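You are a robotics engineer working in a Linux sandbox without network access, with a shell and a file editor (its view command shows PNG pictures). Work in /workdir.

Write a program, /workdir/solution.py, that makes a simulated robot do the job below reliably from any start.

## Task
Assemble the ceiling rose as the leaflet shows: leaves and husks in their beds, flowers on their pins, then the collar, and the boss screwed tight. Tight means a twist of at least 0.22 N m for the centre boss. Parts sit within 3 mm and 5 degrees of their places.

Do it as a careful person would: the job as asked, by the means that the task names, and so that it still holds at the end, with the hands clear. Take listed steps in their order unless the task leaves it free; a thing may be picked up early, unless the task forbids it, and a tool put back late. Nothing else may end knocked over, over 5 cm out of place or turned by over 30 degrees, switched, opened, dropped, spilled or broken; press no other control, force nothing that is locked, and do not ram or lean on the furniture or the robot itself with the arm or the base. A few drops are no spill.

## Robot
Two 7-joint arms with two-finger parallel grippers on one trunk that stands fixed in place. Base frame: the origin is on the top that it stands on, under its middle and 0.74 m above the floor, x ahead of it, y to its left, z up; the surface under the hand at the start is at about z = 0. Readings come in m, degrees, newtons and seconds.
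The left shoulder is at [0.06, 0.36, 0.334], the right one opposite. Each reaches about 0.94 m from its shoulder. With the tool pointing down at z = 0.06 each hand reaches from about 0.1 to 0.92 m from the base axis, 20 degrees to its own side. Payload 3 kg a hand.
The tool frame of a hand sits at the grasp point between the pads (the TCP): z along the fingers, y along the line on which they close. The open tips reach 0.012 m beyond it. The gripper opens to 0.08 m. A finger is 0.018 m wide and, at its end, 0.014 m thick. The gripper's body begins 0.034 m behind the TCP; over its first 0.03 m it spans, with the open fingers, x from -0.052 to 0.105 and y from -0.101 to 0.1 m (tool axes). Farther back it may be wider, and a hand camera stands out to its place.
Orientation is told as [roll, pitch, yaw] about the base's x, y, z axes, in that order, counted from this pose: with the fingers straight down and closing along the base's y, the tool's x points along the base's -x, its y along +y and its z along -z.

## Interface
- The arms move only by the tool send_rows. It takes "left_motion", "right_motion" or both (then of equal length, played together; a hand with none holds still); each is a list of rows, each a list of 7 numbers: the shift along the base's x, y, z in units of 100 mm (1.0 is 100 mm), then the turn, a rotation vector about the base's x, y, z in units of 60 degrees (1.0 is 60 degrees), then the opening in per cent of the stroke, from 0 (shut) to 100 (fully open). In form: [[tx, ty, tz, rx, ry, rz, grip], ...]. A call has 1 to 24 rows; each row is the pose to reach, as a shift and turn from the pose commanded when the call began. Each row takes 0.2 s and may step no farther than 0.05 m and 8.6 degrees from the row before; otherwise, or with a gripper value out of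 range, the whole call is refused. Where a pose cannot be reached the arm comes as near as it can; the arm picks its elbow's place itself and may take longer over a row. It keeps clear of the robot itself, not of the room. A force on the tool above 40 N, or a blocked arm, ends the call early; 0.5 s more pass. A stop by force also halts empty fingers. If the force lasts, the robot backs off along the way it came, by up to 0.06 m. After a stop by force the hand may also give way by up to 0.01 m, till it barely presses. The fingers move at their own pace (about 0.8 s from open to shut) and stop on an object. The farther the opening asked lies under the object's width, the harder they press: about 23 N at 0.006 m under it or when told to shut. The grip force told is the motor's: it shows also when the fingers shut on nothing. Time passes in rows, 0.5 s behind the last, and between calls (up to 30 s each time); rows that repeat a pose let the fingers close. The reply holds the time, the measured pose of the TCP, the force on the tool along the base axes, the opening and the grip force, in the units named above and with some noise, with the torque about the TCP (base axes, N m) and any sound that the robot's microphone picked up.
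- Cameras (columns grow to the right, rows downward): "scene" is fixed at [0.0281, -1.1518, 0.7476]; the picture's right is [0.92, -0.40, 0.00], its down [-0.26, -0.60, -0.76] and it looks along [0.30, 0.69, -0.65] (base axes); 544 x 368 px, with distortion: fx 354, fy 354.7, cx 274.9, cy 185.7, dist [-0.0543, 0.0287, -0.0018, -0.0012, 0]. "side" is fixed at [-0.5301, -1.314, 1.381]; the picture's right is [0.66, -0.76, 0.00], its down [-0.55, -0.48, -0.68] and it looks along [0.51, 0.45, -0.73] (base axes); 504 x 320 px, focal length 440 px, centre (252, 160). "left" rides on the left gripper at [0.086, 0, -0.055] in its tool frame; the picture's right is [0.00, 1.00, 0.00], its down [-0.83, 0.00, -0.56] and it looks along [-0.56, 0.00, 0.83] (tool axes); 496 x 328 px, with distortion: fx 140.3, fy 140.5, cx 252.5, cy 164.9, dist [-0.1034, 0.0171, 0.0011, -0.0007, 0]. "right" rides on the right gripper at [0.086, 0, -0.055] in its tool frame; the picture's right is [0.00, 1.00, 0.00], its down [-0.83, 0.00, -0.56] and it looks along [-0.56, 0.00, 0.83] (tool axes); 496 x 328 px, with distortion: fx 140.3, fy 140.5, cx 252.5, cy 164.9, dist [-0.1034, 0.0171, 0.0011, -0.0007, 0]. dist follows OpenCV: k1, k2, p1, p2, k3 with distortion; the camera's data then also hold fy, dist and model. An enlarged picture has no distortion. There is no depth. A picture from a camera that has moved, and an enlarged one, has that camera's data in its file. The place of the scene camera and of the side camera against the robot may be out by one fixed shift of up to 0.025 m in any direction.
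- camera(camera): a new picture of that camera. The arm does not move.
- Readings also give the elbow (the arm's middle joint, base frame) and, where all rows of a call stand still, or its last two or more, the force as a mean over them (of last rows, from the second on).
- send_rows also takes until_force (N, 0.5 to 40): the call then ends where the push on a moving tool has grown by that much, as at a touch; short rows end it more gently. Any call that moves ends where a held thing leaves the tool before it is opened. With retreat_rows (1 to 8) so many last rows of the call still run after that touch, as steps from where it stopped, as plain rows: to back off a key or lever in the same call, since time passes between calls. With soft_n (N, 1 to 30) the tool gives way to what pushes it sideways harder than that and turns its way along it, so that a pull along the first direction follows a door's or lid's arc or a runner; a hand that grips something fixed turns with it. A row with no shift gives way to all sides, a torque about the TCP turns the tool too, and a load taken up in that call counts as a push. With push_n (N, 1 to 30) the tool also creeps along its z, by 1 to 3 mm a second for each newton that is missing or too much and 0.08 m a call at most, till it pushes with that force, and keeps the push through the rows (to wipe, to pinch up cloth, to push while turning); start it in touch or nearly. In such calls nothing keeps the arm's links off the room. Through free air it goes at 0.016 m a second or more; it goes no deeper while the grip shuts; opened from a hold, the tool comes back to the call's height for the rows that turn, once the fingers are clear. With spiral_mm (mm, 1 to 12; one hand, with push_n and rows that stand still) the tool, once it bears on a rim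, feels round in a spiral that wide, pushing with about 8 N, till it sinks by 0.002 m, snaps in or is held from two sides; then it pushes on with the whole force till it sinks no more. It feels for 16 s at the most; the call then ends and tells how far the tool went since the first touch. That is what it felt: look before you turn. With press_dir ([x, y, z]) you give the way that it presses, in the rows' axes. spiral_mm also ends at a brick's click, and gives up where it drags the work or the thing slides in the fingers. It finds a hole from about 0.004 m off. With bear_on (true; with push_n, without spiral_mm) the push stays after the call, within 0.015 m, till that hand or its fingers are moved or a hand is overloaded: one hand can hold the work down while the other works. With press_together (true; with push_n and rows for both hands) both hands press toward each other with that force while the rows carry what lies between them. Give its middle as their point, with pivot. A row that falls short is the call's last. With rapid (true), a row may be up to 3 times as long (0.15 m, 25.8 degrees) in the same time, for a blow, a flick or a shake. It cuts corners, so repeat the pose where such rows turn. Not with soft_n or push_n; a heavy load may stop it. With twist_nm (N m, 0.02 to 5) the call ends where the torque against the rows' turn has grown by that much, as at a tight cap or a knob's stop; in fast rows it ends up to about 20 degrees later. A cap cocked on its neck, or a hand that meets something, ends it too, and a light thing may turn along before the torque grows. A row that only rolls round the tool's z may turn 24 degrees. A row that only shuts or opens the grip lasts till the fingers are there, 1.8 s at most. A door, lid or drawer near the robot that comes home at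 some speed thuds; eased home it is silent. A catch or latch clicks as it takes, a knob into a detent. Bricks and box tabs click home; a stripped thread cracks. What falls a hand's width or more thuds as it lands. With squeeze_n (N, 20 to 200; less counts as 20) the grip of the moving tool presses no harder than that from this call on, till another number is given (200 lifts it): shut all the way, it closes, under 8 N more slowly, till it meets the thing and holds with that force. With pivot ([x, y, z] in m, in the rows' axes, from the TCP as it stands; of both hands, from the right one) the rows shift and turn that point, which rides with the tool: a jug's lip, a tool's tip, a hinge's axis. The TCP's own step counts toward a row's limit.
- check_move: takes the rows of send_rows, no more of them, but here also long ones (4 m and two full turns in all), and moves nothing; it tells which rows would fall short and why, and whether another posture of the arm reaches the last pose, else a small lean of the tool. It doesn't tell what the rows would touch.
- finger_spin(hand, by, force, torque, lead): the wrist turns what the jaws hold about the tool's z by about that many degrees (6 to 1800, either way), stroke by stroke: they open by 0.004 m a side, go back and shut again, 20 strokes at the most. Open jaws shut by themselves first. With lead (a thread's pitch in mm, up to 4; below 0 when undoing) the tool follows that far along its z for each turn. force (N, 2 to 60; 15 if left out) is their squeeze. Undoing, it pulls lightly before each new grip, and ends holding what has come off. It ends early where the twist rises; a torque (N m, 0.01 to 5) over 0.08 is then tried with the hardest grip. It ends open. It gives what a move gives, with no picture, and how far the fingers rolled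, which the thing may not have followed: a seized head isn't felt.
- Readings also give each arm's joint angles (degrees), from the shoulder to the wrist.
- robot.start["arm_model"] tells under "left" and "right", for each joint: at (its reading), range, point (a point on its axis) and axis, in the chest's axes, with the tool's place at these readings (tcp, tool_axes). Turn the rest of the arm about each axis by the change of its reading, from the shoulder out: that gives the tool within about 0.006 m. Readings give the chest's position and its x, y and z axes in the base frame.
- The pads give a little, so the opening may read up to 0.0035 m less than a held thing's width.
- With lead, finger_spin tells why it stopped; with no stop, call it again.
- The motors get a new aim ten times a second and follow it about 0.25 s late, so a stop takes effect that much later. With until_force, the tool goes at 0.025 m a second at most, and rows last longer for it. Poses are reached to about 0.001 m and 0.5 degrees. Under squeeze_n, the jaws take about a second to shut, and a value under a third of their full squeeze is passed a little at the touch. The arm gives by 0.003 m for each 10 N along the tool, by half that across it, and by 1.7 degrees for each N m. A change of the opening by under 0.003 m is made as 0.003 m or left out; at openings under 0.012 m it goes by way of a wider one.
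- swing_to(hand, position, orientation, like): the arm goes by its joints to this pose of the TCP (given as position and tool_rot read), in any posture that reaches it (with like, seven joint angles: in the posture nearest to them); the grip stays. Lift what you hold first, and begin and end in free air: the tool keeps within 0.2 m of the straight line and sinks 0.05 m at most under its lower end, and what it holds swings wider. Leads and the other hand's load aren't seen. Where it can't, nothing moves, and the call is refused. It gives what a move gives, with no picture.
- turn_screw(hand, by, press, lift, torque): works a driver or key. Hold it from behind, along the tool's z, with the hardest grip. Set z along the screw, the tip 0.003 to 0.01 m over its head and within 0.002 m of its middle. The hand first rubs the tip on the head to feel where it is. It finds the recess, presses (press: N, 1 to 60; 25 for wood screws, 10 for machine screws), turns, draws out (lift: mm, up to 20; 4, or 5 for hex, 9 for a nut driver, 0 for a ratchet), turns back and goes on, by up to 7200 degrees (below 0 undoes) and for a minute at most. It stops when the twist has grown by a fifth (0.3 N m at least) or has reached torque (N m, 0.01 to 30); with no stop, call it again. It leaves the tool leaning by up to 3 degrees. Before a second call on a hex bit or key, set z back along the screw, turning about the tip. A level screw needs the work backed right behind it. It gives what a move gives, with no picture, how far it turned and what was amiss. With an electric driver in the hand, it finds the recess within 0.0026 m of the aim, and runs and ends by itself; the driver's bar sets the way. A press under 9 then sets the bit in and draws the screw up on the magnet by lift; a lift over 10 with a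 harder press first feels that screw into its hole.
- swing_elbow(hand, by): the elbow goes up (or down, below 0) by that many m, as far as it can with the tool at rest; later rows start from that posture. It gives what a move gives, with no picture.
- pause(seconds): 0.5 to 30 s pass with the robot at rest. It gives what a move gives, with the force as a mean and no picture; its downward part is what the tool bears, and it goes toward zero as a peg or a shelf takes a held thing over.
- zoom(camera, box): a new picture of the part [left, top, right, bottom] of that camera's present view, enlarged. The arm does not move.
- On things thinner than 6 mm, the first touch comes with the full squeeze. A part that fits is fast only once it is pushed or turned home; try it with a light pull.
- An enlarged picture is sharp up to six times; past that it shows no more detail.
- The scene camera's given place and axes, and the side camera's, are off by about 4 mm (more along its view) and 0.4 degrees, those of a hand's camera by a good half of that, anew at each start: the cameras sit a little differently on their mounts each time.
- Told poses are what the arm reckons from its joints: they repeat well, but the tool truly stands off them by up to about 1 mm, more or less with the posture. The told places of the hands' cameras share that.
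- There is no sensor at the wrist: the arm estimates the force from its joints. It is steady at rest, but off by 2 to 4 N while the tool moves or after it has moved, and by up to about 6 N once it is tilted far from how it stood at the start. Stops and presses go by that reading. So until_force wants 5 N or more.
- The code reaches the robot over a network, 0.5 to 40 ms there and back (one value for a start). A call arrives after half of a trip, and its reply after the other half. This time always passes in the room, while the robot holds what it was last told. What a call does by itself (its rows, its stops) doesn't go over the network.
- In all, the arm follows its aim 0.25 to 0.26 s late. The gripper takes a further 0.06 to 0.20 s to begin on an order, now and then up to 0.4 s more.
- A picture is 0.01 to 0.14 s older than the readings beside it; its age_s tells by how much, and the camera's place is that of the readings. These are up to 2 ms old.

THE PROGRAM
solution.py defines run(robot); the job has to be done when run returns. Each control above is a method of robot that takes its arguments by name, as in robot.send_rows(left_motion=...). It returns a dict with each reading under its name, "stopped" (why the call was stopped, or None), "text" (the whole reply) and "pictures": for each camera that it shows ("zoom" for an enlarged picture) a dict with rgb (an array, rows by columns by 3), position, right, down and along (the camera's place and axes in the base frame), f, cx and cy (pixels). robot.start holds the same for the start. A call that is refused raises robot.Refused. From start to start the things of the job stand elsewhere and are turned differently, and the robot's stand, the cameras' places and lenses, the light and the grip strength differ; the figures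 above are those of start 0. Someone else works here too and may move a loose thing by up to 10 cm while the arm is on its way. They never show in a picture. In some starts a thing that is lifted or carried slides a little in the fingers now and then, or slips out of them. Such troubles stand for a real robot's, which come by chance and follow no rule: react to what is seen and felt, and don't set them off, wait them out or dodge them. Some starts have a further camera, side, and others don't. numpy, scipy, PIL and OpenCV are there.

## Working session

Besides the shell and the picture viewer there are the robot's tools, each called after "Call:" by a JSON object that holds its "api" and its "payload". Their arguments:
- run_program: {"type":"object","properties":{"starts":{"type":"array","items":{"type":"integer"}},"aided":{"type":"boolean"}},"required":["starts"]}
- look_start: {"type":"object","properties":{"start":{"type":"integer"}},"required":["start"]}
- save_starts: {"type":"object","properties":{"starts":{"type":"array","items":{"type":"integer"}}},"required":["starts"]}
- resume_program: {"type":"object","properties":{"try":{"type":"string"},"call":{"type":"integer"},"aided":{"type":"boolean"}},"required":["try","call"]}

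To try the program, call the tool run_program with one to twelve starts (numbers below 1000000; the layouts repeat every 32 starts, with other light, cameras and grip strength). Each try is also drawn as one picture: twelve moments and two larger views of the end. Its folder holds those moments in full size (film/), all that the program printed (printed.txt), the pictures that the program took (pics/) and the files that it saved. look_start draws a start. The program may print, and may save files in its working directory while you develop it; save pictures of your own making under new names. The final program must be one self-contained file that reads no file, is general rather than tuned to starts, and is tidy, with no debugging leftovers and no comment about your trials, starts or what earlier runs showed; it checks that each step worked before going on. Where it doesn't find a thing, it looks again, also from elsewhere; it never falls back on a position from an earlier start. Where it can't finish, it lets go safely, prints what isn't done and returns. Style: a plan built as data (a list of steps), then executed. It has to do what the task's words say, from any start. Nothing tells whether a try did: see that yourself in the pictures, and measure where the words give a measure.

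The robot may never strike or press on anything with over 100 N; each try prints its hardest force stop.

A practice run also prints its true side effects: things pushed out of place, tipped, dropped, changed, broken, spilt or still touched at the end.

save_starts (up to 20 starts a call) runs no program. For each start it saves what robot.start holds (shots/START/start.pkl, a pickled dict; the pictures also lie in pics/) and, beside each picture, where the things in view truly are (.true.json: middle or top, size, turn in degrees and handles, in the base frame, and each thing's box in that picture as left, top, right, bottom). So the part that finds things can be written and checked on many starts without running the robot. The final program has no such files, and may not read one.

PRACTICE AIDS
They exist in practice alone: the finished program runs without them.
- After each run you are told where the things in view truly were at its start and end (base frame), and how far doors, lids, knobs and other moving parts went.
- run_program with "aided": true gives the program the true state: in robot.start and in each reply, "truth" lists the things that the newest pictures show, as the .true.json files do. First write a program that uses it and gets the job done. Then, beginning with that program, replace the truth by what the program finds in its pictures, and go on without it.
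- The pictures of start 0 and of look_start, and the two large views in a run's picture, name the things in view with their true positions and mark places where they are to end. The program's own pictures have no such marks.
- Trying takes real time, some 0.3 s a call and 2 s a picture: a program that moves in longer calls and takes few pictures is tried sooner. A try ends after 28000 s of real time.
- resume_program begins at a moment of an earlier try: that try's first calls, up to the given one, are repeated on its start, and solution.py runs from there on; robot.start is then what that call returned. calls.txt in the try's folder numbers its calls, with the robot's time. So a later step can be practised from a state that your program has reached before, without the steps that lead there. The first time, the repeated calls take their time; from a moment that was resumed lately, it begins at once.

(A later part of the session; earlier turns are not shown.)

```bash
cd /workdir/dev; cat src/10_base.py src/20_shapes.py
```

```text
"""Assemble the ceiling rose: leaves, husks, flowers, collar and boss.

The job is a list of steps (make_plan) that run() carries out in order. Things
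are found with the hand cameras by fitting their outlines to the pictures, and
the arms move along paths that are checked against all that has been seen.
Lengths are in metres and angles in degrees, unless a table says millimetres.
A pose is a 4 x 4 matrix in the base frame.
"""
from copy import copy
from dataclasses import dataclass, field, replace
from functools import cached_property, partial
from itertools import chain, islice, product

import cv2
import numpy as np
from scipy.spatial import ConvexHull
from scipy.spatial.transform import Rotation

MM = 0.001
AMPLE = 0.025


class Setback(Exception):
    """An attempt has failed in a way that another attempt may make good."""


class Lost(Setback):
    """A part has gone astray, near the pose that it is given with."""

    def __init__(self, part, how):
        super().__init__(f"a {part.kind.name} {how}")
        self.spot = part.middle()


# ------------------------------------------------------------------ geometry

def rot(axis, degrees):
    """Rotation matrices about axis 0, 1 or 2, for one angle or an array."""
    angle = np.radians(np.asarray(degrees, float))
    i, j = (axis + 1) % 3, (axis + 2) % 3
    matrix = np.zeros(angle.shape + (3, 3))
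    matrix[..., axis, axis] = 1
    matrix[..., i, i] = matrix[..., j, j] = np.cos(angle)
    matrix[..., j, i] = np.sin(angle)
    matrix[..., i, j] = -np.sin(angle)
    return matrix


def frame(position=(0, 0, 0), axes=np.eye(3)):
    pose = np.eye(4)
    pose[:3, :3], pose[:3, 3] = axes, position
    return pose


def inverse(pose):
    return frame(-pose[:3, :3].T @ pose[:3, 3], pose[:3, :3].T)


def carry(pose, points):
    """Points given in a pose's own frame, in the frame that the pose is in."""
    return np.asarray(points, float) @ pose[:3, :3].T + pose[:3, 3]


def raised(pose, height):
    return frame((0, 0, height)) @ pose


def spun(pose, degrees):
    return pose @ frame(axes=rot(2, degrees))


def nudged(pose, step):
    """A pose after a step in its own axes: a shift (mm) and a turn (degrees)."""
    return pose @ frame(step[:3] * MM, cv2.Rodrigues(np.radians(step[3:]))[0])


def step_between(pose, other):
    """The step that nudges one pose to the other."""
    change = inverse(pose) @ other
    turn = Rotation.from_matrix(change[:3, :3]).as_rotvec(degrees=True)
    return np.r_[change[:3, 3] / MM, turn]


def heading(vector):
    return np.degrees(np.arctan2(vector[1], vector[0]))


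def length(vectors):
    return np.linalg.norm(vectors, axis=-1)


def unit(vectors):
    return vectors / np.maximum(length(vectors), 1e-12)[..., None]


def apart(pose, other):
    """How far two poses are from each other, seen from above."""
    return length(pose[:2, 3] - other[:2, 3])


def tilt(pose):
    return np.degrees(np.arccos(np.clip(pose[2, 2], -1, 1)))


def between(pose, other, shares):
    """Poses on the straight way from one pose to another."""
    return [nudged(pose, step_between(pose, other) * share) for share in shares]


class Solid:
    """The convex hull of some points, as a thing to keep clear of."""

    def __init__(self, points):
        self.points = np.asarray(points, float)
        faces = np.unique(ConvexHull(self.points).equations[:, :3].round(3), axis=0)
        self.normals = unit(np.concatenate([faces, faces[abs(faces[:, 2]) < 0.5] + (0, 0, 1)]))
        self.offsets = (self.points @ self.normals.T).max(axis=0)
        self.low, self.high = self.points.min(axis=0), self.points.max(axis=0)


def clearance(balls, solids):
    """The gap, up to AMPLE, between some solids and each set of balls (x, y, z, radius)."""
    middles, radii = balls[..., :3].reshape(-1, 3), balls[..., 3].ravel()
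    low, high = middles.T - radii - AMPLE, middles.T + radii + AMPLE
    gaps = np.full(len(radii), AMPLE)
    for solid in solids:
        near = np.flatnonzero(((high > solid.low[:, None]) & (low < solid.high[:, None])).all(axis=0))
        beyond = (middles[near] @ solid.normals.T - solid.offsets).max(axis=1)
        gaps[near] = np.minimum(gaps[near], beyond - radii[near])
    return gaps.reshape(balls.shape[:-1]).min(axis=-1, initial=AMPLE)


def carry_balls(poses, balls):
    """Balls given in a pose's own frame, for one pose or an array of poses."""
    poses = np.asarray(poses)
    middles = balls[:, :3] @ np.swapaxes(poses[..., :3, :3], -1, -2) + poses[..., None, :3, 3]
    return np.concatenate([middles, 0 * middles[..., :1] + balls[:, 3:]], axis=-1)


# ------------------------------------------------------------------- the kit
# A part's frame is in the middle of its underside. Its surface is a stack of
# rings with equally many points. The tables of this section are in mm.

def blade(edge):
    """A leaf-like part from rows of x, half width, edge height, rib height."""
    edge = np.array(edge, float)
    half = np.concatenate([np.linspace(a, b, int((b[0] - a[0]) / 3) + 1, endpoint=False)
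                           for a, b in zip(edge, edge[1:])] + [edge[-1:]])
    across = np.array([[1, share, 1, 1] for share in (-0.6, -0.2, 0.2, 0.6)])
    x, y, side, rib = np.concatenate([half * [1, -1, 1, 1], edge[-1] * across,
                                      half[::-1], edge[0] * across[::-1]]).T
    rings = [(0, 0 * side), (1, 0 * side), (1, side / 3), (1, side * 2 / 3), (1, side),
             (0.6, 0.3 * side + 0.7 * rib), (0, rib)]
    return np.array([np.c_[x, y * share, z] for share, z in rings]) * MM


def rosette(petals, rings):
    """A round part from rows of radius, height, and what both lose between petals."""
    angle = np.radians(np.arange(0, 360, 5.0))
    swell = np.abs(np.cos(petals * angle / 2))
    notch = 1 - swell ** 0.7
    return np.array([np.c_[(r - dr * notch) * np.cos(angle), (r - dr * notch) * np.sin(angle),
                           z - dz * notch] for r, z, dr, dz in rings]) * MM


def turned(profile, count=72):
    """A round surface from rows of radius and height."""
    return np.array([ring(radius, height, count) for radius, height in profile])


def ring(radius, height, count=16):
    return rot(2, np.arange(count) * 360 / count) @ (radius, 0, height) * MM


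def drum(radius, top):
    return np.concatenate([ring(radius, 0), ring(radius, top)])


def mirrored(half):
    """The corners of a shape, from those on one side of its x axis."""
    half = np.array(half, float)
    return np.concatenate([half * (1, -1, 1), half[::-1]]) * MM


def prism(half, top):
    return np.concatenate([mirrored([(x, y, z) for x, y in half]) for z in (0, top)])


def block(xs, ys, zs):
    return np.array(list(product(xs, ys, zs))) * MM


def crease(corners, spacing=1.5):
    """Points and directions along a closed line that is bright on its left and dark on its right."""
    return np.array([(point, unit(end - start)) for start, end in zip(corners, np.roll(corners, -1, axis=0))
                     for point in np.linspace(start, end, int(length(end - start) / MM / spacing) + 3)[1:-1]])


@dataclass(eq=False)
class Kind:
    name: str
    count: int
    pink: bool
    repeats: int         # how often it looks the same in one turn
    entry: float         # from how far over its place it has to go straight down
    waist: float         # the height of its middle
    grips: list          # x, turn, setback, width, height of the fingertips, and a cost
    spans: list          # where fingers can hold it in any attitude: x, their way of closing, and the width
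    bulk: list           # clouds of points whose hulls hold it
    surface: np.ndarray
    creases: list        # lines where its top meets a side
    holes: list

    @property
    def over(self):
        """The step that turns it upside down."""
        return frame((0, 0, 2 * self.waist * MM), rot(0, 180))

    @cached_property
    def corners(self):
        """The corners of its hull, from its middle."""
        points = self.surface.reshape(-1, 3)
        return points[ConvexHull(points).vertices] - (0, 0, self.waist * MM)

    def settled(self, ups):
        """Which of its directions point up in the end, if it is set down with the given ones up."""
        for stride in np.geomspace(0.08, 0.004, 120):
            foot = self.corners[(ups @ self.corners.T).argmin(axis=-1)]
            ups = unit(ups + stride * unit(np.cross(ups, np.cross(foot, ups))))
        return ups


LEAF_SURFACE = blade([
    (-52.8, 7.9, 13.4, 13.7), (-46, 8.7, 13.4, 15), (-41.5, 8.2, 13.5, 17), (-36, 10.5, 13.5, 18.3),
    (-25.7, 12.1, 13.4, 18), (-21, 11.2, 13.4, 18.3), (-15, 14, 13.6, 19.8), (-5.3, 15.5, 13.4, 19),
    (0.4, 14.2, 13.6, 19.6), (5.5, 17.4, 13.5, 20.4), (15.1, 18.8, 13.6, 19.4), (20.7, 15, 13.7, 19.7),
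    (26.5, 16.6, 13.7, 20), (37.7, 14.8, 13.4, 17), (42.1, 9.6, 13.3, 17), (47.1, 7.4, 13.5, 16),
    (52.8, 3, 13.3, 13.3)])
HUSK_SURFACE = blade([
    (-18.9, 3.9, 18.4, 18.4), (-13.4, 5, 18.4, 20.3), (-9.4, 4.9, 18.5, 21.3), (-3.5, 7, 18.7, 22.3),
    (5.9, 8.7, 18.8, 21.8), (10, 7.5, 18.7, 21.7), (13.5, 7.4, 18.8, 21.6), (18.9, 6.1, 18.9, 18.9)])
FLOWER_SURFACE = rosette(6, [
    (0, 0, 0, 0), (16.9, 0, 2.2, 0), (16.9, 4, 2.2, 0), (16.9, 9, 2.2, 0), (16.8, 12.2, 1.9, 0.5),
    (15.7, 14.6, 1.1, 2.7), (13.9, 16.2, 1.5, 2.8), (7.9, 17, 1, 2.1), (0, 15.6, 0, 0)])
COLLAR_SURFACE = rosette(12, [
    (0, 0, 0, 0), (43.6, 0, 5.4, 0), (43.6, 5.7, 5.4, 0), (40, 7, 6, 2), (20, 7, 0, 2),
    (20, 13, 0, 0), (20, 19, 0, 0), (19.9, 26, 0, 0), (0, 26, 0, 0)])
BOSS_SURFACE = turned([
    (0, 0), (17, 0), (17, 6), (17, 12), (17, 18.5), (19, 18.5), (19, 23), (15, 23), (15, 27),
    (14.5, 31.5), (10.9, 39.2), (4, 45), (2.2, 48.8), (0, 48.8)])
SPOKES = unit(ring(1, 0, 12)[:6])

LEAF = Kind("leaf", count=6, pink=False, repeats=1, entry=25, waist=9.5,
            grips=[(14, turn, 0, 38, 7, 0) for turn in (0, 180)],
            spans=[(14, (0, 1, 0), 38), (14, (0, 0, 1), 20), (-15, (0, 0, 1), 20)],
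            bulk=[prism([(-53, 8), (14.4, 19), (38, 15), (53, 3)], 19)],
            surface=LEAF_SURFACE, creases=[crease(LEAF_SURFACE[4])], holes=[])
HUSK = Kind("husk", count=6, pink=True, repeats=1, entry=25, waist=10.5,
            grips=[(x, turn, 0, 19, 7, cost) for x, cost in ((10, 0), (13, 1)) for turn in (0, 180)]
            + [(0, turn, 0, 38, 10, 3) for turn in (90, 270)],
            spans=[(6, (0, 1, 0), 19), (0, (1, 0, 0), 38)] + [(x, (0, 0, 1), 22) for x in (2, -9, 12)],
            bulk=[prism([(-19, 4), (8, 9.5), (19, 6)], 22)],
            surface=HUSK_SURFACE, creases=[crease(HUSK_SURFACE[4])], holes=[])
FLOWER = Kind("flower", count=6, pink=False, repeats=6, entry=25, waist=8,
              grips=[(0, turn, back, 33, tips, cost + turn % 60 / 30) for turn in range(0, 360, 30)
                     for back, tips, cost in ((0, 3.5, 0), (0, 7, 1), (3, 10, 3))],
              spans=[(0, way, 33) for way in SPOKES] + [(0, (0, 0, 1), 17)],
              bulk=[drum(17, 17)],
              surface=FLOWER_SURFACE, creases=[], holes=[crease(ring(3.5, 15.8, 48)[::-1])])
COLLAR = Kind("collar", count=1, pink=True, repeats=12, entry=50, waist=14,
              grips=[(0, turn, 0, 39, 10, 0) for turn in range(0, 360, 30)],
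              spans=[(0, way, 39) for way in SPOKES],
              bulk=[drum(44, 7), drum(20, 26)],
              surface=COLLAR_SURFACE, creases=[crease(COLLAR_SURFACE[-2], 3)],
              holes=[crease(ring(5.65, 26, 48)[::-1])])
BOSS = Kind("boss", count=1, pink=False, repeats=12, entry=20, waist=18,
            grips=[(0, turn, 0, 37, 9, 0) for turn in range(0, 360, 30)],
            spans=[(0, way, 37) for way in SPOKES],
            bulk=[drum(19, 23), drum(15, 49)],
            surface=BOSS_SURFACE, creases=[], holes=[])
KINDS = (LEAF, HUSK, FLOWER, COLLAR, BOSS)

# The backplate's frame lies on the table, with x along a leaf's bed.
PLATE_RADIUS, FLOOR, RIM_TOP, HUB_TOP, STUD_TOP, PIN_RADIUS = 156, 21, 26.3, 41, 82.5, 123
BED_WALLS = {0: [(24.97, 11.15), (96.41, 22.97), (121.23, 18.85), (139.17, 4.6)],
             30: [(56.03, 7.25), (87.3, 13.62), (102.04, 8.96)]}
SECTORS = range(0, 360, 60)
PINS = ring(PIN_RADIUS, 0, 12)[1::2]
PLATE_DISC = drum(PLATE_RADIUS + 2, FLOOR)
PLATE_HUB = [drum(22, HUB_TOP), drum(5, STUD_TOP)]
BEADS = [(135, 36), (149, 40)]
PLATE_TRIM = [drum(3, 39) + pin for pin in PINS] + [
    prism(outline, RIM_TOP) @ rot(2, turn + sector).T
    for turn, wall in BED_WALLS.items() for outline in (wall, BEADS) for sector in SECTORS]
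OUTER_FEET = np.concatenate([crease(mirrored([(x, y, FLOOR) for x, y in wall]) @ rot(2, turn + sector).T, 4)
                             for turn, wall in BED_WALLS.items() for sector in SECTORS])
INNER_FEET = np.stack([OUTER_FEET[:, 0] + OUTER_FEET[:, 1] @ rot(2, -90) * 2.9 * MM, -OUTER_FEET[:, 1]], axis=1)
PLATE_SURFACE = turned([(0, 0), (PLATE_RADIUS, 0), (PLATE_RADIUS, 15.3), (152.6, FLOOR), (0, FLOOR)], 180)
PIN_SURFACE = turned([(0, FLOOR), (3, FLOOR), (3, 26), (3, 31), (3, 36), (1.5, 39), (0, 39)], 8)
SEAT, COLLAR_TOP, THREAD_START, THREAD_PITCH = FLOOR + 0.5, 67.5, 76.5, 1.5

# The leaflet's frame is in the middle of its foot. It leans on a stand in front of the wall.
LEAFLET = mirrored([(0, 210, 4), (149, 210, 262)])
LEAFLET_RIM = np.array([edge for edge in crease(LEAFLET, 5) if edge[0, 2] < 0.25])
BACKDROP = [np.concatenate([LEAFLET, block((0, 200), (-210, 210), (0,))]),
            block((205, 900), (-2000, 2000), (0, 1500))]
```

```bash
cd /workdir/dev; cat src/30_view.py
```

```text
# ------------------------------------------------------------------ pictures

TINT = np.float32([1, -1.67, 0.67])
DARK = 8


class View:
    """An enlarged picture of a hand camera, with the camera's pose.

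    Its tint is a mix of colours that light and shadow hardly change. It is high
    on pink plaster and low on gold, and near zero on wood and white plaster.
    """

    def __init__(self, picture, mount, cast):
        self.told = frame(picture["position"], np.c_[picture["right"], picture["down"], picture["along"]])
        self.pose, self.checked = nudged(self.told, mount), mount.any()
        self.focal, self.centre = picture["f"], np.array([picture["cx"], picture["cy"]])
        self.colours = rgb = cv2.GaussianBlur(picture["rgb"].astype(np.float32), (0, 0), 0.7) + 3
        self.shape = rgb.shape[:2]
        self.light, self.blue = np.log(rgb.sum(axis=2)), np.log(rgb[..., 2])
        skylight = np.maximum(np.log(rgb[..., 2] / rgb[..., 0]) + 0.4, 0)
        self.tint = np.float32(np.log(rgb) @ TINT + 0.2 * skylight - cast)
        self.hidden = np.zeros(self.shape, np.uint8)    # where other things are in the way

    def project(self, points):
        seen = carry(inverse(self.pose), points)
        return self.centre + self.focal * seen[..., :2] / np.maximum(seen[..., 2:], 0.01)

    def ground(self, pixels, height=0.0):
        """The points at some height that pixels show."""
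        rays = ((pixels - self.centre) / self.focal) @ self.pose[:3, :2].T + self.pose[:3, 2]
        return self.pose[:3, 3] + rays * (height - self.pose[2, 3]) / np.minimum(rays[..., 2:], -0.01)

    def pixel_size(self, point):
        """How many mm a pixel spans at a point."""
        return max(carry(inverse(self.pose), point)[2], 0.05) / self.focal / MM

    def facing(self, pose):
        """1 if the camera looks straight at a thing's top, down to -1 at its underside."""
        return unit(carry(inverse(pose), self.pose[:3, 3]))[2]

    @cached_property
    def scale(self):
        """How many mm of the table a pixel in the middle spans."""
        return self.pixel_size(self.ground(np.array(self.shape[::-1]) / 2))

    def fill(self, polygons):
        mask = np.zeros(self.shape, np.uint8)
        for polygon in polygons:
            cv2.fillConvexPoly(mask, np.round(polygon * 16).astype(np.int32), 1, cv2.LINE_8, 4)
        return mask

    def cover(self, clouds):
        """The mask of the hulls of some clouds of points."""
        return self.fill(cv2.convexHull(np.float32(self.project(points))) for points in clouds)

    def without(self, clouds):
        """The same view, with all that some clouds of points cover counted as hidden."""
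        view = copy(self)
        view.hidden = self.hidden | self.cover(clouds)
        return view

    def drops(self, blur):
        """How steeply light and tint fall along u and v, such that a plain edge gives about 1."""
        level = cv2.GaussianBlur(self.colours, (0, 0), blur + 4) + DARK
        slopes = np.gradient(cv2.GaussianBlur(self.colours, (0, 0), blur), axis=(1, 0))
        mix = -2.5 * np.hypot(blur, 1) * np.array([(1.1, 1.1, 1.1), TINT / 0.15])
        return np.dstack([cv2.transform(slope / level, mix) for slope in slopes])

    @cached_property
    def fine_drops(self):
        return self.drops(0.7)


def sample(image, pixels, outside=0):
    """An image's values at pixel places of any array shape."""
    places = np.asarray(pixels, np.float32)
    flat = places.reshape(-1, 2)
    padded = np.resize(flat, (len(flat) // 1024 + 1, 1024, 2))
    values = cv2.remap(image.astype(np.float32, copy=False), padded, None, cv2.INTER_LINEAR,
                       borderValue=(outside,) * 4)
    return values.reshape((-1,) + image.shape[2:])[:len(flat)].reshape(places.shape[:-1] + image.shape[2:])


def morph(image, operation, pixels):
    side = int(pixels / 2) * 2 + 1
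    return cv2.morphologyEx(image, operation, cv2.getStructuringElement(cv2.MORPH_ELLIPSE, (side, side)))


# ------------------------------------------------ fitting shapes to pictures
# The edges that a thing should show are rows of x, y, z in its own frame, the
# edge's normal in the picture, and what falls along that normal.

LIGHT_FALLS, TINT_FALLS, ANY_CHANGE = range(3)
OTHER_WAY = (1, 1, 1, -1, -1, 1)


def edge_rows(points, runs, change):
    return np.c_[points, unit(runs[:, ::-1] * (-1, 1)), np.full(len(points), change)]


def crease_edges(view, pose, line, change=LIGHT_FALLS):
    ends = view.project(carry(pose, [line[:, 0], line[:, 0] + line[:, 1] * MM]))
    return edge_rows(line[:, 0], ends[1] - ends[0], change)


def outline_edges(view, pose, surface, change):
    """The edges where a surface turns away from the camera, with nothing of it behind them."""
    grid = view.project(carry(pose, surface))
    ahead = np.roll(grid, -1, axis=1)
    quads = np.stack([grid[:-1], ahead[:-1], ahead[1:], grid[1:]], axis=2)
    a, b = quads[:, :, 2] - quads[:, :, 0], quads[:, :, 3] - quads[:, :, 1]
    facing = (a[..., 0] * b[..., 1] < a[..., 1] * b[..., 0]).astype(int)
    around, upward = facing[1:] - facing[:-1], np.roll(facing, 1, axis=1) - facing
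    points = np.concatenate([(surface + np.roll(surface, -1, axis=1))[1:-1][around != 0],
                             (surface[1:] + surface[:-1])[upward != 0]]) / 2
    runs = np.concatenate([((ahead - grid)[1:-1] * around[..., None])[around != 0],
                           ((grid[1:] - grid[:-1]) * upward[..., None])[upward != 0]])
    edges = edge_rows(points, runs, change)
    beyond = view.project(carry(pose, points)) + 2 * edges[:, 3:5]
    return edges[sample(view.fill(quads[facing > 0]), beyond) < 0.5]


def part_edges(kind, view, pose):
    edges = [outline_edges(view, pose, kind.surface, ANY_CHANGE)]
    if view.facing(pose) > 0.35:
        edges += [crease_edges(view, pose, line, ANY_CHANGE) for line in kind.creases]
        edges += [crease_edges(view, pose, line) for line in kind.holes]
    elif view.facing(pose) < -0.35:
        edges += [crease_edges(view, pose, line * (1, -1, 0)) for line in kind.holes]
    return np.concatenate(edges)


def held_edges(kind, offset, gap, view, pose):
    """A part's edges in a frame between the fingers, in which it has the pose offset, but for those behind them."""
    edges = part_edges(kind, view, pose @ offset)
    edges[:, :3] = carry(offset, edges[:, :3])
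    return edges[(abs(edges[:, 1]) < gap / 2 + 2 * MM) | (edges[:, 0] > 12 * MM)]


def wall_edges(view, pose, feet, height):
    """The tops and feet of those walls that face the camera: they look dark."""
    sight = unit(carry(inverse(pose), view.pose[:3, 3]) - feet[:, 0])
    feet = feet[np.cross(sight, feet[:, 1])[:, 2] > 0.2]
    rise = np.array([0, 0, height / 2 * MM, 0, 0, 0])
    middles = crease_edges(view, pose, feet) + rise
    halves = view.project(carry(pose, feet[:, 0])) - view.project(carry(pose, middles[:, :3]))
    blurred = rise * np.maximum(1.4 / abs((halves * middles[:, 3:5]).sum(axis=1, keepdims=True)), 1)
    return np.concatenate([middles + blurred, (middles - blurred) * OTHER_WAY])


def plate_edges(fittings, view, pose):
    """The plate's edges, but for those behind some clouds of points that ride on it."""
    edges = np.concatenate([
        wall_edges(view, pose, OUTER_FEET, RIM_TOP - FLOOR), wall_edges(view, pose, INNER_FEET, 2.8),
        outline_edges(view, pose, PLATE_SURFACE, TINT_FALLS) * OTHER_WAY,
        *[outline_edges(view, pose, PIN_SURFACE + pin, ANY_CHANGE) for pin in PINS]])
    covered = view.cover(carry(pose, points) for points in fittings)
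    return edges[sample(covered, view.project(carry(pose, edges[:, :3]))) < 0.5]


def leaflet_edges(view, pose):
    return crease_edges(view, pose, LEAFLET_RIM)


def in_sight(view, model, pose):
    """The edges of a model that nothing hides, and their pixels."""
    edges = model(view, pose)
    pixels = view.project(carry(pose, edges[:, :3]))
    shown = sample(view.hidden, pixels, outside=1) < 0.5
    return edges[shown], pixels[shown]


def contrast(drops, edges, pixels):
    """How plainly the picture shows each edge at some pixels."""
    slopes = sample(drops, pixels)
    light, tint = np.moveaxis(slopes[..., :2] * edges[:, 3:4] + slopes[..., 2:] * edges[:, 4:5], -1, 0)
    return np.choose(edges[:, 5].astype(int), [light, tint, np.hypot(light, 0.6 * tint) - 0.2])


def trace(view, model, pose, reach):
    """Find a model's edges within reach (mm) of where they should be.

    Gives the edges found, their pixels, and their share of those in sight.
    """
    edges, pixels = in_sight(view, model, pose)
    offsets = np.linspace(-1, 1, 41) * max(reach / view.pixel_size(pose[:3, 3]), 1.5)
    profiles = contrast(view.fine_drops, edges, pixels + offsets[:, None, None] * edges[:, 3:5])
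    peaks = profiles.argmax(axis=0)
    found = (peaks > 0) & (peaks < len(offsets) - 1) & (profiles.max(axis=0) > 0.35)
    pixels += offsets[peaks, None] * edges[:, 3:5]
    return edges[found], pixels[found], found.sum() / max(len(found), 30)


def misses(view, pose, edges, pixels):
    """How far (mm) the edges of a thing in some pose lie from their pixels."""
    offsets = view.project(carry(pose, edges[:, :3])) - pixels
    return (offsets * edges[:, 3:5]).sum(axis=1) * view.pixel_size(pose[:3, 3])


def least_misses(misses_after, step, slack, tolerance):
    """The step that leaves the least misses, with little heed to those beyond the tolerance.

    The slack tells how large each number of the step is expected to be.
    """
    stiffness = np.maximum(slack, 1e-3) ** -2.0
    for _ in range(4):
        miss = misses_after(step)
        rates = np.array([misses_after(step + probe) - miss for probe in 0.01 * np.eye(len(step))]) / 0.01
        weights = 400 / (len(miss) + 20) / (1 + (miss / tolerance) ** 2)
        step = step - np.linalg.solve(rates * weights @ rates.T + np.diag(stiffness),
                                      rates @ (weights * miss) + stiffness * step)
    return step


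def search(view, model, guesses, spread, grain):
    """The best of some poses, each shifted by up to spread along its own axes (mm)."""
    shifts = np.array(list(product(*[np.arange(-(span // grain), span // grain + 1) * grain for span in spread])))
    drops = view.drops(max(0.5 * grain / view.pixel_size(guesses[0][:3, 3]), 0.7))
    found = []
    for guess in guesses:
        edges = in_sight(view, model, guess)[0]
        plain = contrast(drops, edges, view.project(carry(guess, edges[:, :3] + shifts[:, None] * MM)))
        scores = (plain / (1 + abs(plain))).sum(axis=1) / max(len(edges), 30)
        found.append((scores.max(), guess @ frame(shifts[scores.argmax()] * MM)))
    return max(found, key=lambda entry: entry[0])[1]


def fit(views, model, pose, slack, expected=None, reaches=(2.5, 1.5, 0.8)):
    """Refine a pose. Also gives the share of the model's edges that the pictures bear out."""
    def misses_after(trial):
        return np.concatenate([misses(view, nudged(expected, trial), *seen) for view, seen in sightings])

    expected = pose if expected is None else expected
    step = step_between(expected, pose)
    for reach in reaches:
        sightings = [(view, trace(view, model, pose, reach)[:2]) for view in views]
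        step = least_misses(misses_after, step, slack, reach / 3)
        pose = nudged(expected, step)
    return pose, np.mean([trace(view, model, pose, reaches[-1])[2] for view in views])
```

```bash
cd /workdir/dev; cat src/40_find.py src/50_kin.py
```

```text
# ------------------------------------------------------------ finding things

LYING_FLAT = (20, 20, 0, 0, 0, 20)    # the slack of a thing on the table
GOLD, PINK = -0.18, 0.14              # the tints between which plaster is white
FLAT = 0.009                          # the relief up to which a face is not carved


def patches(view, mask, height):
    """The borders of a mask's patches: in pixels, and seen from above at some height."""
    for border in cv2.findContours(mask, cv2.RETR_EXTERNAL, cv2.CHAIN_APPROX_NONE)[0]:
        yield border[:, 0], np.float32(view.ground(border[:, 0], height)[:, :2])


def spot_plate(view):
    """Roughly where the middle of the gold disc is, or None."""
    gold = (view.tint < np.percentile(view.tint, 65) - 0.2) & (view.light > np.percentile(view.light, 20))
    best, votes = None, 60
    for _, border in patches(view, morph(np.uint8(gold), cv2.MORPH_OPEN, 5), FLOOR * MM):
        inward = unit(np.roll(border, 8, axis=0) - np.roll(border, -8, axis=0))[:, ::-1] * (1, -1)
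        for middle in (border + inward * PLATE_RADIUS * MM)[::2]:
            on_rim = abs(length(border - middle) / MM - PLATE_RADIUS) < 7
            if on_rim.sum() > votes:
                rim = np.float64(border[on_rim])
                circle = np.linalg.lstsq(np.c_[2 * rim, np.ones(len(rim))], length(rim) ** 2, rcond=None)[0]
                best, votes = np.r_[circle[:2], 0], on_rim.sum()
    return best


def find_plate(view, guess, spread, turn, fittings=PLATE_HUB):
    """The plate's pose within spread (mm) and turn of a guess, or None.

    To a camera whose mount is not checked yet, the plate may seem lifted or sunk.
    """
    model, lift = partial(plate_edges, fittings), 0 if view.checked else 16
    guesses = [raised(spun(guess, angle), height * MM)
               for angle, height in product(range(-turn, turn + 1), range(-lift, lift + 1, 8))]
    pose, share = fit([view], model, search(view, model, guesses, (spread, spread, 0), 1.5),
                      (spread, spread, lift, lift / 30, lift / 30, turn + 0.15), guess,
                      reaches=(3, 2, 1.5, 1, 0.8) if lift else (1.5, 1, 0.8))
    return pose if share > (0.55 if turn else 0.48) else None


def find_leaflet(view, plate):
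    """The pose of the leaflet, which stands behind the plate, or None."""
    guess = frame(plate[:3, 3] * (1, 1, 0) + (0.23, 0, 0))
    pose = search(view, leaflet_edges, [guess], (72, 140, 0), 7)
    pose, share = fit([view], leaflet_edges, pose, LYING_FLAT, reaches=(16, 12, 8, 4))
    return pose if share > 0.55 else None


def true_mount(views, plate):
    """The step from a camera's told pose to its true one, from its views of the plate.

    Gives that step and the plate's pose.
    """
    model, sightings = partial(plate_edges, PLATE_HUB), []
    for view in views:
        pose = find_plate(view, plate, 15, 2)
        if pose is not None:
            sightings.append((view, trace(view, model, pose, 0.8)[:2]))
    if len(sightings) < 3:
        raise Setback("too few views of the plate to check a camera's mount")

    def misses_after(step):
        pose = nudged(plate, step[6:])
        return np.concatenate([misses(view, view.pose @ inverse(nudged(view.told, step[:6])) @ pose, *seen)
                               for view, seen in sightings])

    step = np.zeros(12)
    for tolerance in (9, 1, 0.3):
        step = least_misses(misses_after, step, (5, 5, 9, 0.5, 0.5, 0.5) + LYING_FLAT, tolerance)
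    return step[:6], nudged(plate, step[6:])


def identify(view, border, pink):
    """The part that a patch on the table is, or None."""
    middle, size, angle = cv2.minAreaRect(border / MM)
    angle += 90 * (size[1] > size[0])
    best, best_share = None, 0.7
    for kind in KINDS:
        extent = np.ptp(kind.surface, axis=(0, 1)) / MM
        excess = np.sort(size)[::-1] - extent[:2]
        if kind.pink != pink or excess.min() < -9 or excess.max() > 0.7 * extent[2] + 5:
            continue
        turns = (-8, 0, 8, 172, 180, 188) if kind.repeats == 1 else np.arange(6) * 60 / kind.repeats
        guesses = [frame(np.r_[middle, 0] * MM, rot(2, angle + turn)) for turn in turns]
        model = partial(part_edges, kind)
        pose, share = fit([view], model, search(view, model, guesses, (9, 9, 0), 1.5), LYING_FLAT)
        if share > best_share:
            best, best_share = Part(kind, pose), share
    return best


def plaster(view):
    """The masks of the tints of white and of pink plaster, and how much brighter each pixel is than its ground."""
    blue = cv2.GaussianBlur(view.blue, (0, 0), 2 / view.scale)
    gleam = view.blue - cv2.morphologyEx(blue, cv2.MORPH_OPEN, np.ones((int(55 / view.scale) + 1,) * 2))
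    tint = cv2.GaussianBlur(view.tint, (0, 0), 0.7 / view.scale)
    return ((gleam > 0.7) & (GOLD < tint) & (tint < PINK), tint >= PINK), gleam


def plaster_patches(view, height):
    """The patches of plaster in full view: their borders at some height, and whether they are pink."""
    masks, gleam = plaster(view)
    inside = np.pad(np.ones(np.subtract(view.shape, 4), bool), 2)
    for pink, mask in enumerate(masks):
        shown = np.uint8((mask & (gleam > 0.3)) > view.hidden)
        for pixels, border in patches(view, morph(shown, cv2.MORPH_OPEN, 6 / view.scale), height):
            enclosed = cv2.fillPoly(np.zeros(view.shape, np.uint8), [pixels], 1) > 0
            solid = mask[enclosed].mean() > 0.83 and enclosed.sum() * view.scale ** 2 > 90
            if solid and inside[enclosed].all() and np.percentile(gleam[enclosed], 70) > 0.6:
                yield border, bool(pink)


def find_parts(view):
    """The parts that lie flat on the table."""
    return filter(None, [identify(view, *patch) for patch in plaster_patches(view, 0.012)])


def relief(view, kind, pose):
    """How uneven the shading is on that face of a part which is turned to the camera."""
    face = kind.surface[1] + (0, 0, (1.7 * kind.waist * MM) * (view.facing(pose) > 0))
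    mask = cv2.fillPoly(np.zeros(view.shape, np.uint8), [np.int32(view.project(carry(pose, face)))], 1)
    holes = view.cover(carry(pose, line[:, 0] * (1, 1, 0) + (0, 0, face[0, 2])) for line in kind.holes)
    mask = morph(np.uint8(mask > view.hidden | holes), cv2.MORPH_ERODE, 3 / view.scale + 2)
    if len(rows) < 40:
        return np.inf
    plane = np.c_[rows, columns, np.ones(len(rows))]
    shade = np.zeros(view.shape)
    shade[mask > 0] = view.light[mask > 0] - plane @ np.linalg.lstsq(plane, view.light[mask > 0], rcond=None)[0]
    fine, coarse = [cv2.GaussianBlur(shade, (0, 0), blur)[mask > 0]
                    / cv2.GaussianBlur(np.float64(mask), (0, 0), blur)[mask > 0] for blur in (0.8, 3 / view.scale)]
    return np.median(abs(fine - coarse))


def face_up(views, kind, pose):
    """A pose, or the same upside down: the outline is alike, but a top is carved and an underside flat."""
    wrong = [(relief(view, kind, pose) < FLAT) == (view.facing(pose) > 0)
             for view in views if abs(view.facing(pose)) > 0.6]
    return pose @ kind.over if kind.count > 1 and 2 * sum(wrong) > len(wrong) else pose


def find_again(view, part):
    """An upright part that lies about where it is expected, either way round, or None."""
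    model = partial(part_edges, part.kind)
    turns = (-6, 0, 6, 174, 180, 186) if part.kind.repeats == 1 else np.arange(-3, 3) * 60 / part.kind.repeats
    guess = search(view, model, [spun(part.pose, turn) for turn in turns], (6, 6, 0), 1.2)
    pose, share = fit([view], model, guess, LYING_FLAT)
    return Part(part.kind, pose) if share > 0.65 else None


def stray_map(view, kind, known):
    """For each pixel: up to 1 if a stray part may account for it, 0 if a known part covers it, else -1."""
    masks, gleam = plaster(view)
    akin = view.without(points for part in known if part.kind.pink == kind.pink for points in part.bulk()).hidden
    covered = view.without(points for part in known for points in part.bulk()).hidden
    return np.float32(np.select([masks[kind.pink] > akin, covered > 0, masks[not kind.pink]],
                                [np.clip(2 * gleam, 0.1, 1), 0, 0.1], -1))


def rough_poses(views, maps, kind, spot):
    """Poses near a spot in all attitudes, first those in which a part covers the most of some maps."""
    places = spot * (1, 1, 0) + block(range(-36, 37, 2), range(-36, 37, 2), range(8, 75, 3))
    body, shrink = kind.surface[:, ::3].reshape(-1, 3) - (0, 0, kind.waist * MM), 4
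    pixels = [(view.project(places) + 0.5) / shrink - 0.5 for view in views]
    maps = [cv2.resize(image, None, fx=1 / shrink, fy=1 / shrink, interpolation=cv2.INTER_AREA) for image in maps]
    found = []
    for yaw, lean, roll in product(range(0, 360, 15), range(0, 181, 30), range(0, 360 // kind.repeats, 30)):
        if roll and not lean % 180:
            continue
        axes = rot(2, yaw) @ rot(1, lean) @ rot(2, roll)
        scores = np.where(places[:, 2] + (body @ axes[2]).min() > -4 * MM, 0, -np.inf)
        for view, image, at in zip(views, maps, pixels):
            outline = (view.project(spot + body @ axes.T) - view.project(spot)) / shrink
            half = int(abs(outline).max()) + 1
            stamp = cv2.fillConvexPoly(np.zeros((2 * half + 1,) * 2, np.float32),
                                       cv2.convexHull(np.int32((outline + half) * 16)), 1, cv2.LINE_8, 4)
            scores += sample(cv2.filter2D(image, -1, stamp), at)
        square = not (lean % 90 or roll % 90)
        found.append((scores.max() * (1 + 0.15 * square),
                      frame(places[scores.argmax()] - axes[:, 2] * kind.waist * MM, axes)))
    return [pose for _, pose in sorted(found, key=lambda entry: -entry[0])]


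def mismatch(view, image, points):
    """How badly the outline of some points agrees with a stray map; 0 at best."""
    outline = view.cover([points]) > 0
    if not outline.any():
        return 1
    labels = cv2.connectedComponents(morph(np.uint8(image > 0.8), cv2.MORPH_OPEN, 5 / view.scale))[1]
    beyond = np.isin(labels, labels[outline]) & (labels > 0) & ~outline
    return ((image[outline] < 0).mean() + 0.5 * min(beyond.sum() / outline.sum(), 1)
            + 2 * max(0.3 - (image[outline] > 0).mean(), 0))


def find_stray(views, kind, spot, known):
    """The part that lies near a spot in any attitude, and how well several views bear that out."""
    model, maps = partial(part_edges, kind), [stray_map(view, kind, known) for view in views]
    views = [view.without([]) for view in views]
    for view, image in zip(views, maps):
        view.hidden |= morph(np.uint8(image == 0), cv2.MORPH_ERODE, 4 / view.scale)
    found = []
    for guess in rough_poses(views, maps, kind, spot)[:80]:
        pose, share = fit(views, model, guess, (9, 9, 9, 20, 20, 20), reaches=(4, 3, 2, 1.2, 0.8))
        points = carry(pose, kind.surface).reshape(-1, 3)
        sunk = max(-points[:, 2].min() / MM - 2, 0)
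        propped = (pose[2, 3] + (kind.corners @ kind.settled(pose[2, :3])).min()) / MM + kind.waist * pose[2, 2]
        found.append((share - 0.04 * sunk - 0.03 * np.clip(propped - 1, 0, 3)
                      - np.mean([mismatch(*seen, points) for seen in zip(views, maps)]), pose))
    merit, pose = max(found, key=lambda entry: entry[0])
    return Part(kind, face_up(views, kind, pose)).grounded(), merit


def boss_height(view, plate):
    """How high (mm) the boss sits on the stud, or None if it is not there."""
    model = partial(part_edges, BOSS)
    pose = search(view, model, [raised(plate, (STUD_TOP - 9) * MM)], (0, 0, 9), 1)
    pose, share = fit([view], model, pose, (0.3, 0.3, 9, 0, 0, 0))
    return pose[2, 3] / MM if share > 0.6 else None


def find_in_hand(view, tool, load, gap):
    """The pose of a held part in the tool's frame, or None. The part may have slid or swung."""
    ahead = unit(np.cross((0, 0, 1), tool[:3, 1]))
    hinge = frame(carry(tool, (0, 0, 6 * MM)), np.c_[ahead, -tool[:3, 1], np.cross(tool[:3, 1], ahead)])
    offset = inverse(hinge) @ tool @ load.pose
    model = partial(held_edges, load.kind, offset, gap)
    outline = partial(held_edges, replace(load.kind, creases=[]), offset, gap)
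    guess = search(view, model, [spun(hinge, turn) for turn in range(-15, 16, 3)], (3, 1, 0), 1)
    pose = fit([view], model, guess, (3, 1, 1, 0.5, 2, 8), hinge, reaches=(2, 1.2, 0.6))[0]
    share = trace(view, outline, pose, 0.6)[2]
    for swing in range(-32, 33, 4) if share < 0.66 else ():
        swung = hinge @ frame((0, 0, -5 * MM), rot(1, swing))
        guess = search(view, outline, [spun(swung, turn) for turn in range(-12, 13, 4)], (10, 0, 10), 1.2)
        other, other_share = fit([view], outline, guess, (3, 1, 3, 0.5, 3, 8), reaches=(2, 1.2, 0.6))
        other_share -= 0.15 + abs(swing) / 400
        if other_share > share:
            pose, share = other, other_share
    return inverse(tool) @ pose @ offset if share > 0.3 else None


# ------------------------------------------------------------ the robot's body

SIDES = ("left", "right")
SHOULDER = {"left": np.array([0.06, 0.36, 0.334]), "right": np.array([0.06, -0.36, 0.334])}
JOINT_SIGN = {"left": np.array([-1, 1, -1, 1, -1, 1, -1]), "right": np.ones(7)}
# The joints' ranges, without the postures in which the wrist is bent over backward.
JOINT_MIN = np.array([-164, -99, -164, 38, -125, -5, -209])
JOINT_MAX = np.array([164, 99, 164, 174, 125, 140, 119])
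LINK_END = np.array([(0, 0, 0), (0, 0, 0), (0.0825, 0, 0.316), (-0.0825, 0, 0.384),
                     (0, 0, 0), (-0.088, 0, 0), (0, 0, 0.207)])
POINTING_DOWN = np.diag([-1.0, 1.0, -1.0])
CAMERA = frame((0.0855, 0, -0.055), rot(1, -34.2) @ rot(2, 90))    # in the tool's frame
FULL_OPENING = 0.08


def ball_table(rows):
    return np.array([(*middle, radius) for first, last, radius, count in rows
                     for middle in np.linspace(first, last, count)]) * MM


# Balls that stand for the links. Each row gives the first and the last middle
# (mm, from the link's end), the radius and the count.
LINK_BALLS = [ball_table(rows) for rows in (
    [((0, 0, -190), (0, -15, -90), 58, 3), ((0, -35, -40), (0, -70, 0), 60, 2)],
    [((0, 15, 0), (0, 70, 0), 60, 2), ((0, 40, 60), (0, 0, 130), 60, 2), ((0, 0, 185), (0, 0, 240), 57, 2)],
    [((-50, 25, -40), (0, 55, 0), 57, 2)],
    [((82, 0, -384), (82, -55, -384), 56, 2), ((32, -25, -344), (0, 0, -284), 57, 2)],
    [((0, 0, -235), (0, 10, -200), 56, 2), ((0, 60, -150), (0, 85, -60), 38, 3), ((0, 78, 0), (0, 35, 0), 53, 2)],
    [((88, -5, 0), (43, 0, 0), 47, 2), ((0, 0, -45), (0, 0, 25), 47, 3)],
    [((0, 0, -135), (0, 45, -130), 44, 2)])]
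HAND_BALLS = ball_table([
    ((0, -78, -62), (0, 78, -62), 26, 9), ((0, -75, -85), (0, 75, -85), 31, 6),
    ((89, 0, -64), (89, 0, -64), 23, 1), ((62, 0, -76), (42, 0, -85), 12, 2),
    *[((x, -96, -39), (x, 96, -39), 5, 17) for x in (-14, 0, 14)],
    *[((x, -14, z), (x, 14, z), 4, 3) for x, z in ((-34, -50), (-48, -50), (-48, -65), (-48, -80))]])
FINGER_BALLS = ball_table([
    *[((x, y, -4), (x, y, 9.5), 2, 4) for x in (-7, 0, 7) for y in (2, 12)],
    ((0, 13, -13), (0, 17, -26), 10, 2)])
# What the hand hides from its camera.
FINGER = np.concatenate([block((-10, 10), (0, 15), (12,)), block((-12, 12), (0, 28), (-20, -40))])
PALM = block((0, 20), (-105, 105), (-33, -50))


def skeleton(side, joints):
    """The axes and end points of the seven links, for an array of postures."""
    angles = np.asarray(joints, float) * JOINT_SIGN[side]
    axes, ends = [np.eye(3)], [SHOULDER[side]]
    for link in range(7):
        axes.append(axes[-1] @ rot(1 if link % 2 else 2, angles[..., link]))
        ends.append(ends[-1] + axes[-1] @ LINK_END[link])
    return np.stack(axes[1:], axis=-3), np.stack(ends[1:], axis=-2)


def link_poses(side, joints):
    """The poses of the seven links; the last is the tool's."""
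    axes, ends = skeleton(side, joints)
    poses = np.tile(np.eye(4), axes.shape[:-2] + (1, 1))
    poses[..., :3, :3], poses[..., :3, 3] = axes, ends
    return np.moveaxis(poses, -3, 0)


def arm_balls(poses, links=range(7)):
    return np.concatenate([carry_balls(poses[link], LINK_BALLS[link]) for link in links], axis=-2)


def finger_balls(opening):
    finger = FINGER_BALLS + (0, opening / 2, 0, 0)
    return np.concatenate([finger, finger * (1, -1, 1, 1)])


def hand_balls(opening):
    return np.concatenate([HAND_BALLS, finger_balls(opening)])


def joint_room(joints):
    """Degrees left to the nearest end of a joint's range."""
    return np.minimum(joints - JOINT_MIN, JOINT_MAX - joints).min(axis=-1)


def strain(joints):
    """How awkward postures are: twisted, or near the end of a joint's range."""
    twist = (joints - (0, 20, 0, 120, 0, 60, -45)) / (120, 90, 50, 90, 80, 90, 200)
    return (twist ** 2).sum(axis=-1) + 8 / np.maximum(joint_room(joints), 1)


def postures(side, pose):
    """All postures that reach a tool pose, sampled along the last joint's range."""
    sign = JOINT_SIGN[side]
    q7 = np.arange(JOINT_MIN[6] + 3, JOINT_MAX[6] - 2, 2.0) * sign[6]
    hand = pose[:3, :3] @ rot(2, -q7)
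    to_wrist = carry(pose, -LINK_END[6]) - hand @ LINK_END[5] - SHOULDER[side]
    upper, fore = length(LINK_END[2:4])
    crook = np.arcsin(LINK_END[2, 0] / upper) + np.arcsin(LINK_END[2, 0] / fore)
    seen = np.einsum("nji,nj->ni", hand, to_wrist)
    found = []
    with np.errstate(invalid="ignore"):
        elbow = np.arccos((upper ** 2 + fore ** 2 - length(to_wrist) ** 2) / (2 * upper * fore))
        q4 = 180 - np.degrees(elbow - crook)
        span = rot(1, -q4) @ LINK_END[2] + LINK_END[3]
        spread = np.arccos(span[:, 2] / np.hypot(seen[:, 0], seen[:, 2]))
        for wrist, shoulder in product((1, -1), repeat=2):
            q6 = (np.degrees(np.arctan2(-seen[:, 0], seen[:, 2]) + wrist * spread) + 90) % 360 - 90
            turned = np.einsum("nij,nj->ni", rot(1, q6), seen) / span[:, :1]
            q5 = np.degrees(np.arctan2(-turned[:, 1], turned[:, 0]))
            arm = hand @ rot(1, -q6) @ rot(2, -q5) @ rot(1, -q4)
            q1 = heading(shoulder * arm[:, :2, 2].T)
            q2 = shoulder * np.degrees(np.arccos(arm[:, 2, 2]))
            q3 = heading(shoulder * (arm[:, 2, :2] * (-1, 1)).T)
            found.append(np.stack([q1, q2, q3, q4, q5, q6, q7], axis=1) * sign)
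        found = np.concatenate(found)
        return found[joint_room(found) > 2]


def follow(side, joints, pose):
    """The postures that an array of postures passes into on a short way to a pose."""
    joints = np.array(joints, float)
    for _ in range(8):
        axes, ends = skeleton(side, joints)
        turn = Rotation.from_matrix(pose[:3, :3] @ np.swapaxes(axes[:, 6], 1, 2)).as_rotvec()
        miss = np.c_[pose[:3, 3] - ends[:, 6], turn / 4]
        if length(miss).max() < 0.3 * MM:
            break
        pivots = np.where(np.arange(7)[:, None] % 2, axes[..., 1], axes[..., 2])
        starts = ends - np.einsum("nlij,lj->nli", axes, LINK_END)
        rates = np.concatenate([np.cross(pivots, ends[:, 6:] - starts), pivots / 4], axis=2)
        stride = miss * np.minimum(1, 0.04 / np.maximum(length(miss), 1e-9))[:, None]
        stiff = np.swapaxes(rates, 1, 2) @ rates + 1e-5 * np.eye(6)
        joints += np.degrees(rates @ np.linalg.solve(stiff, stride[..., None]))[..., 0] * JOINT_SIGN[side]
    return joints, length(miss) < 2 * MM
```

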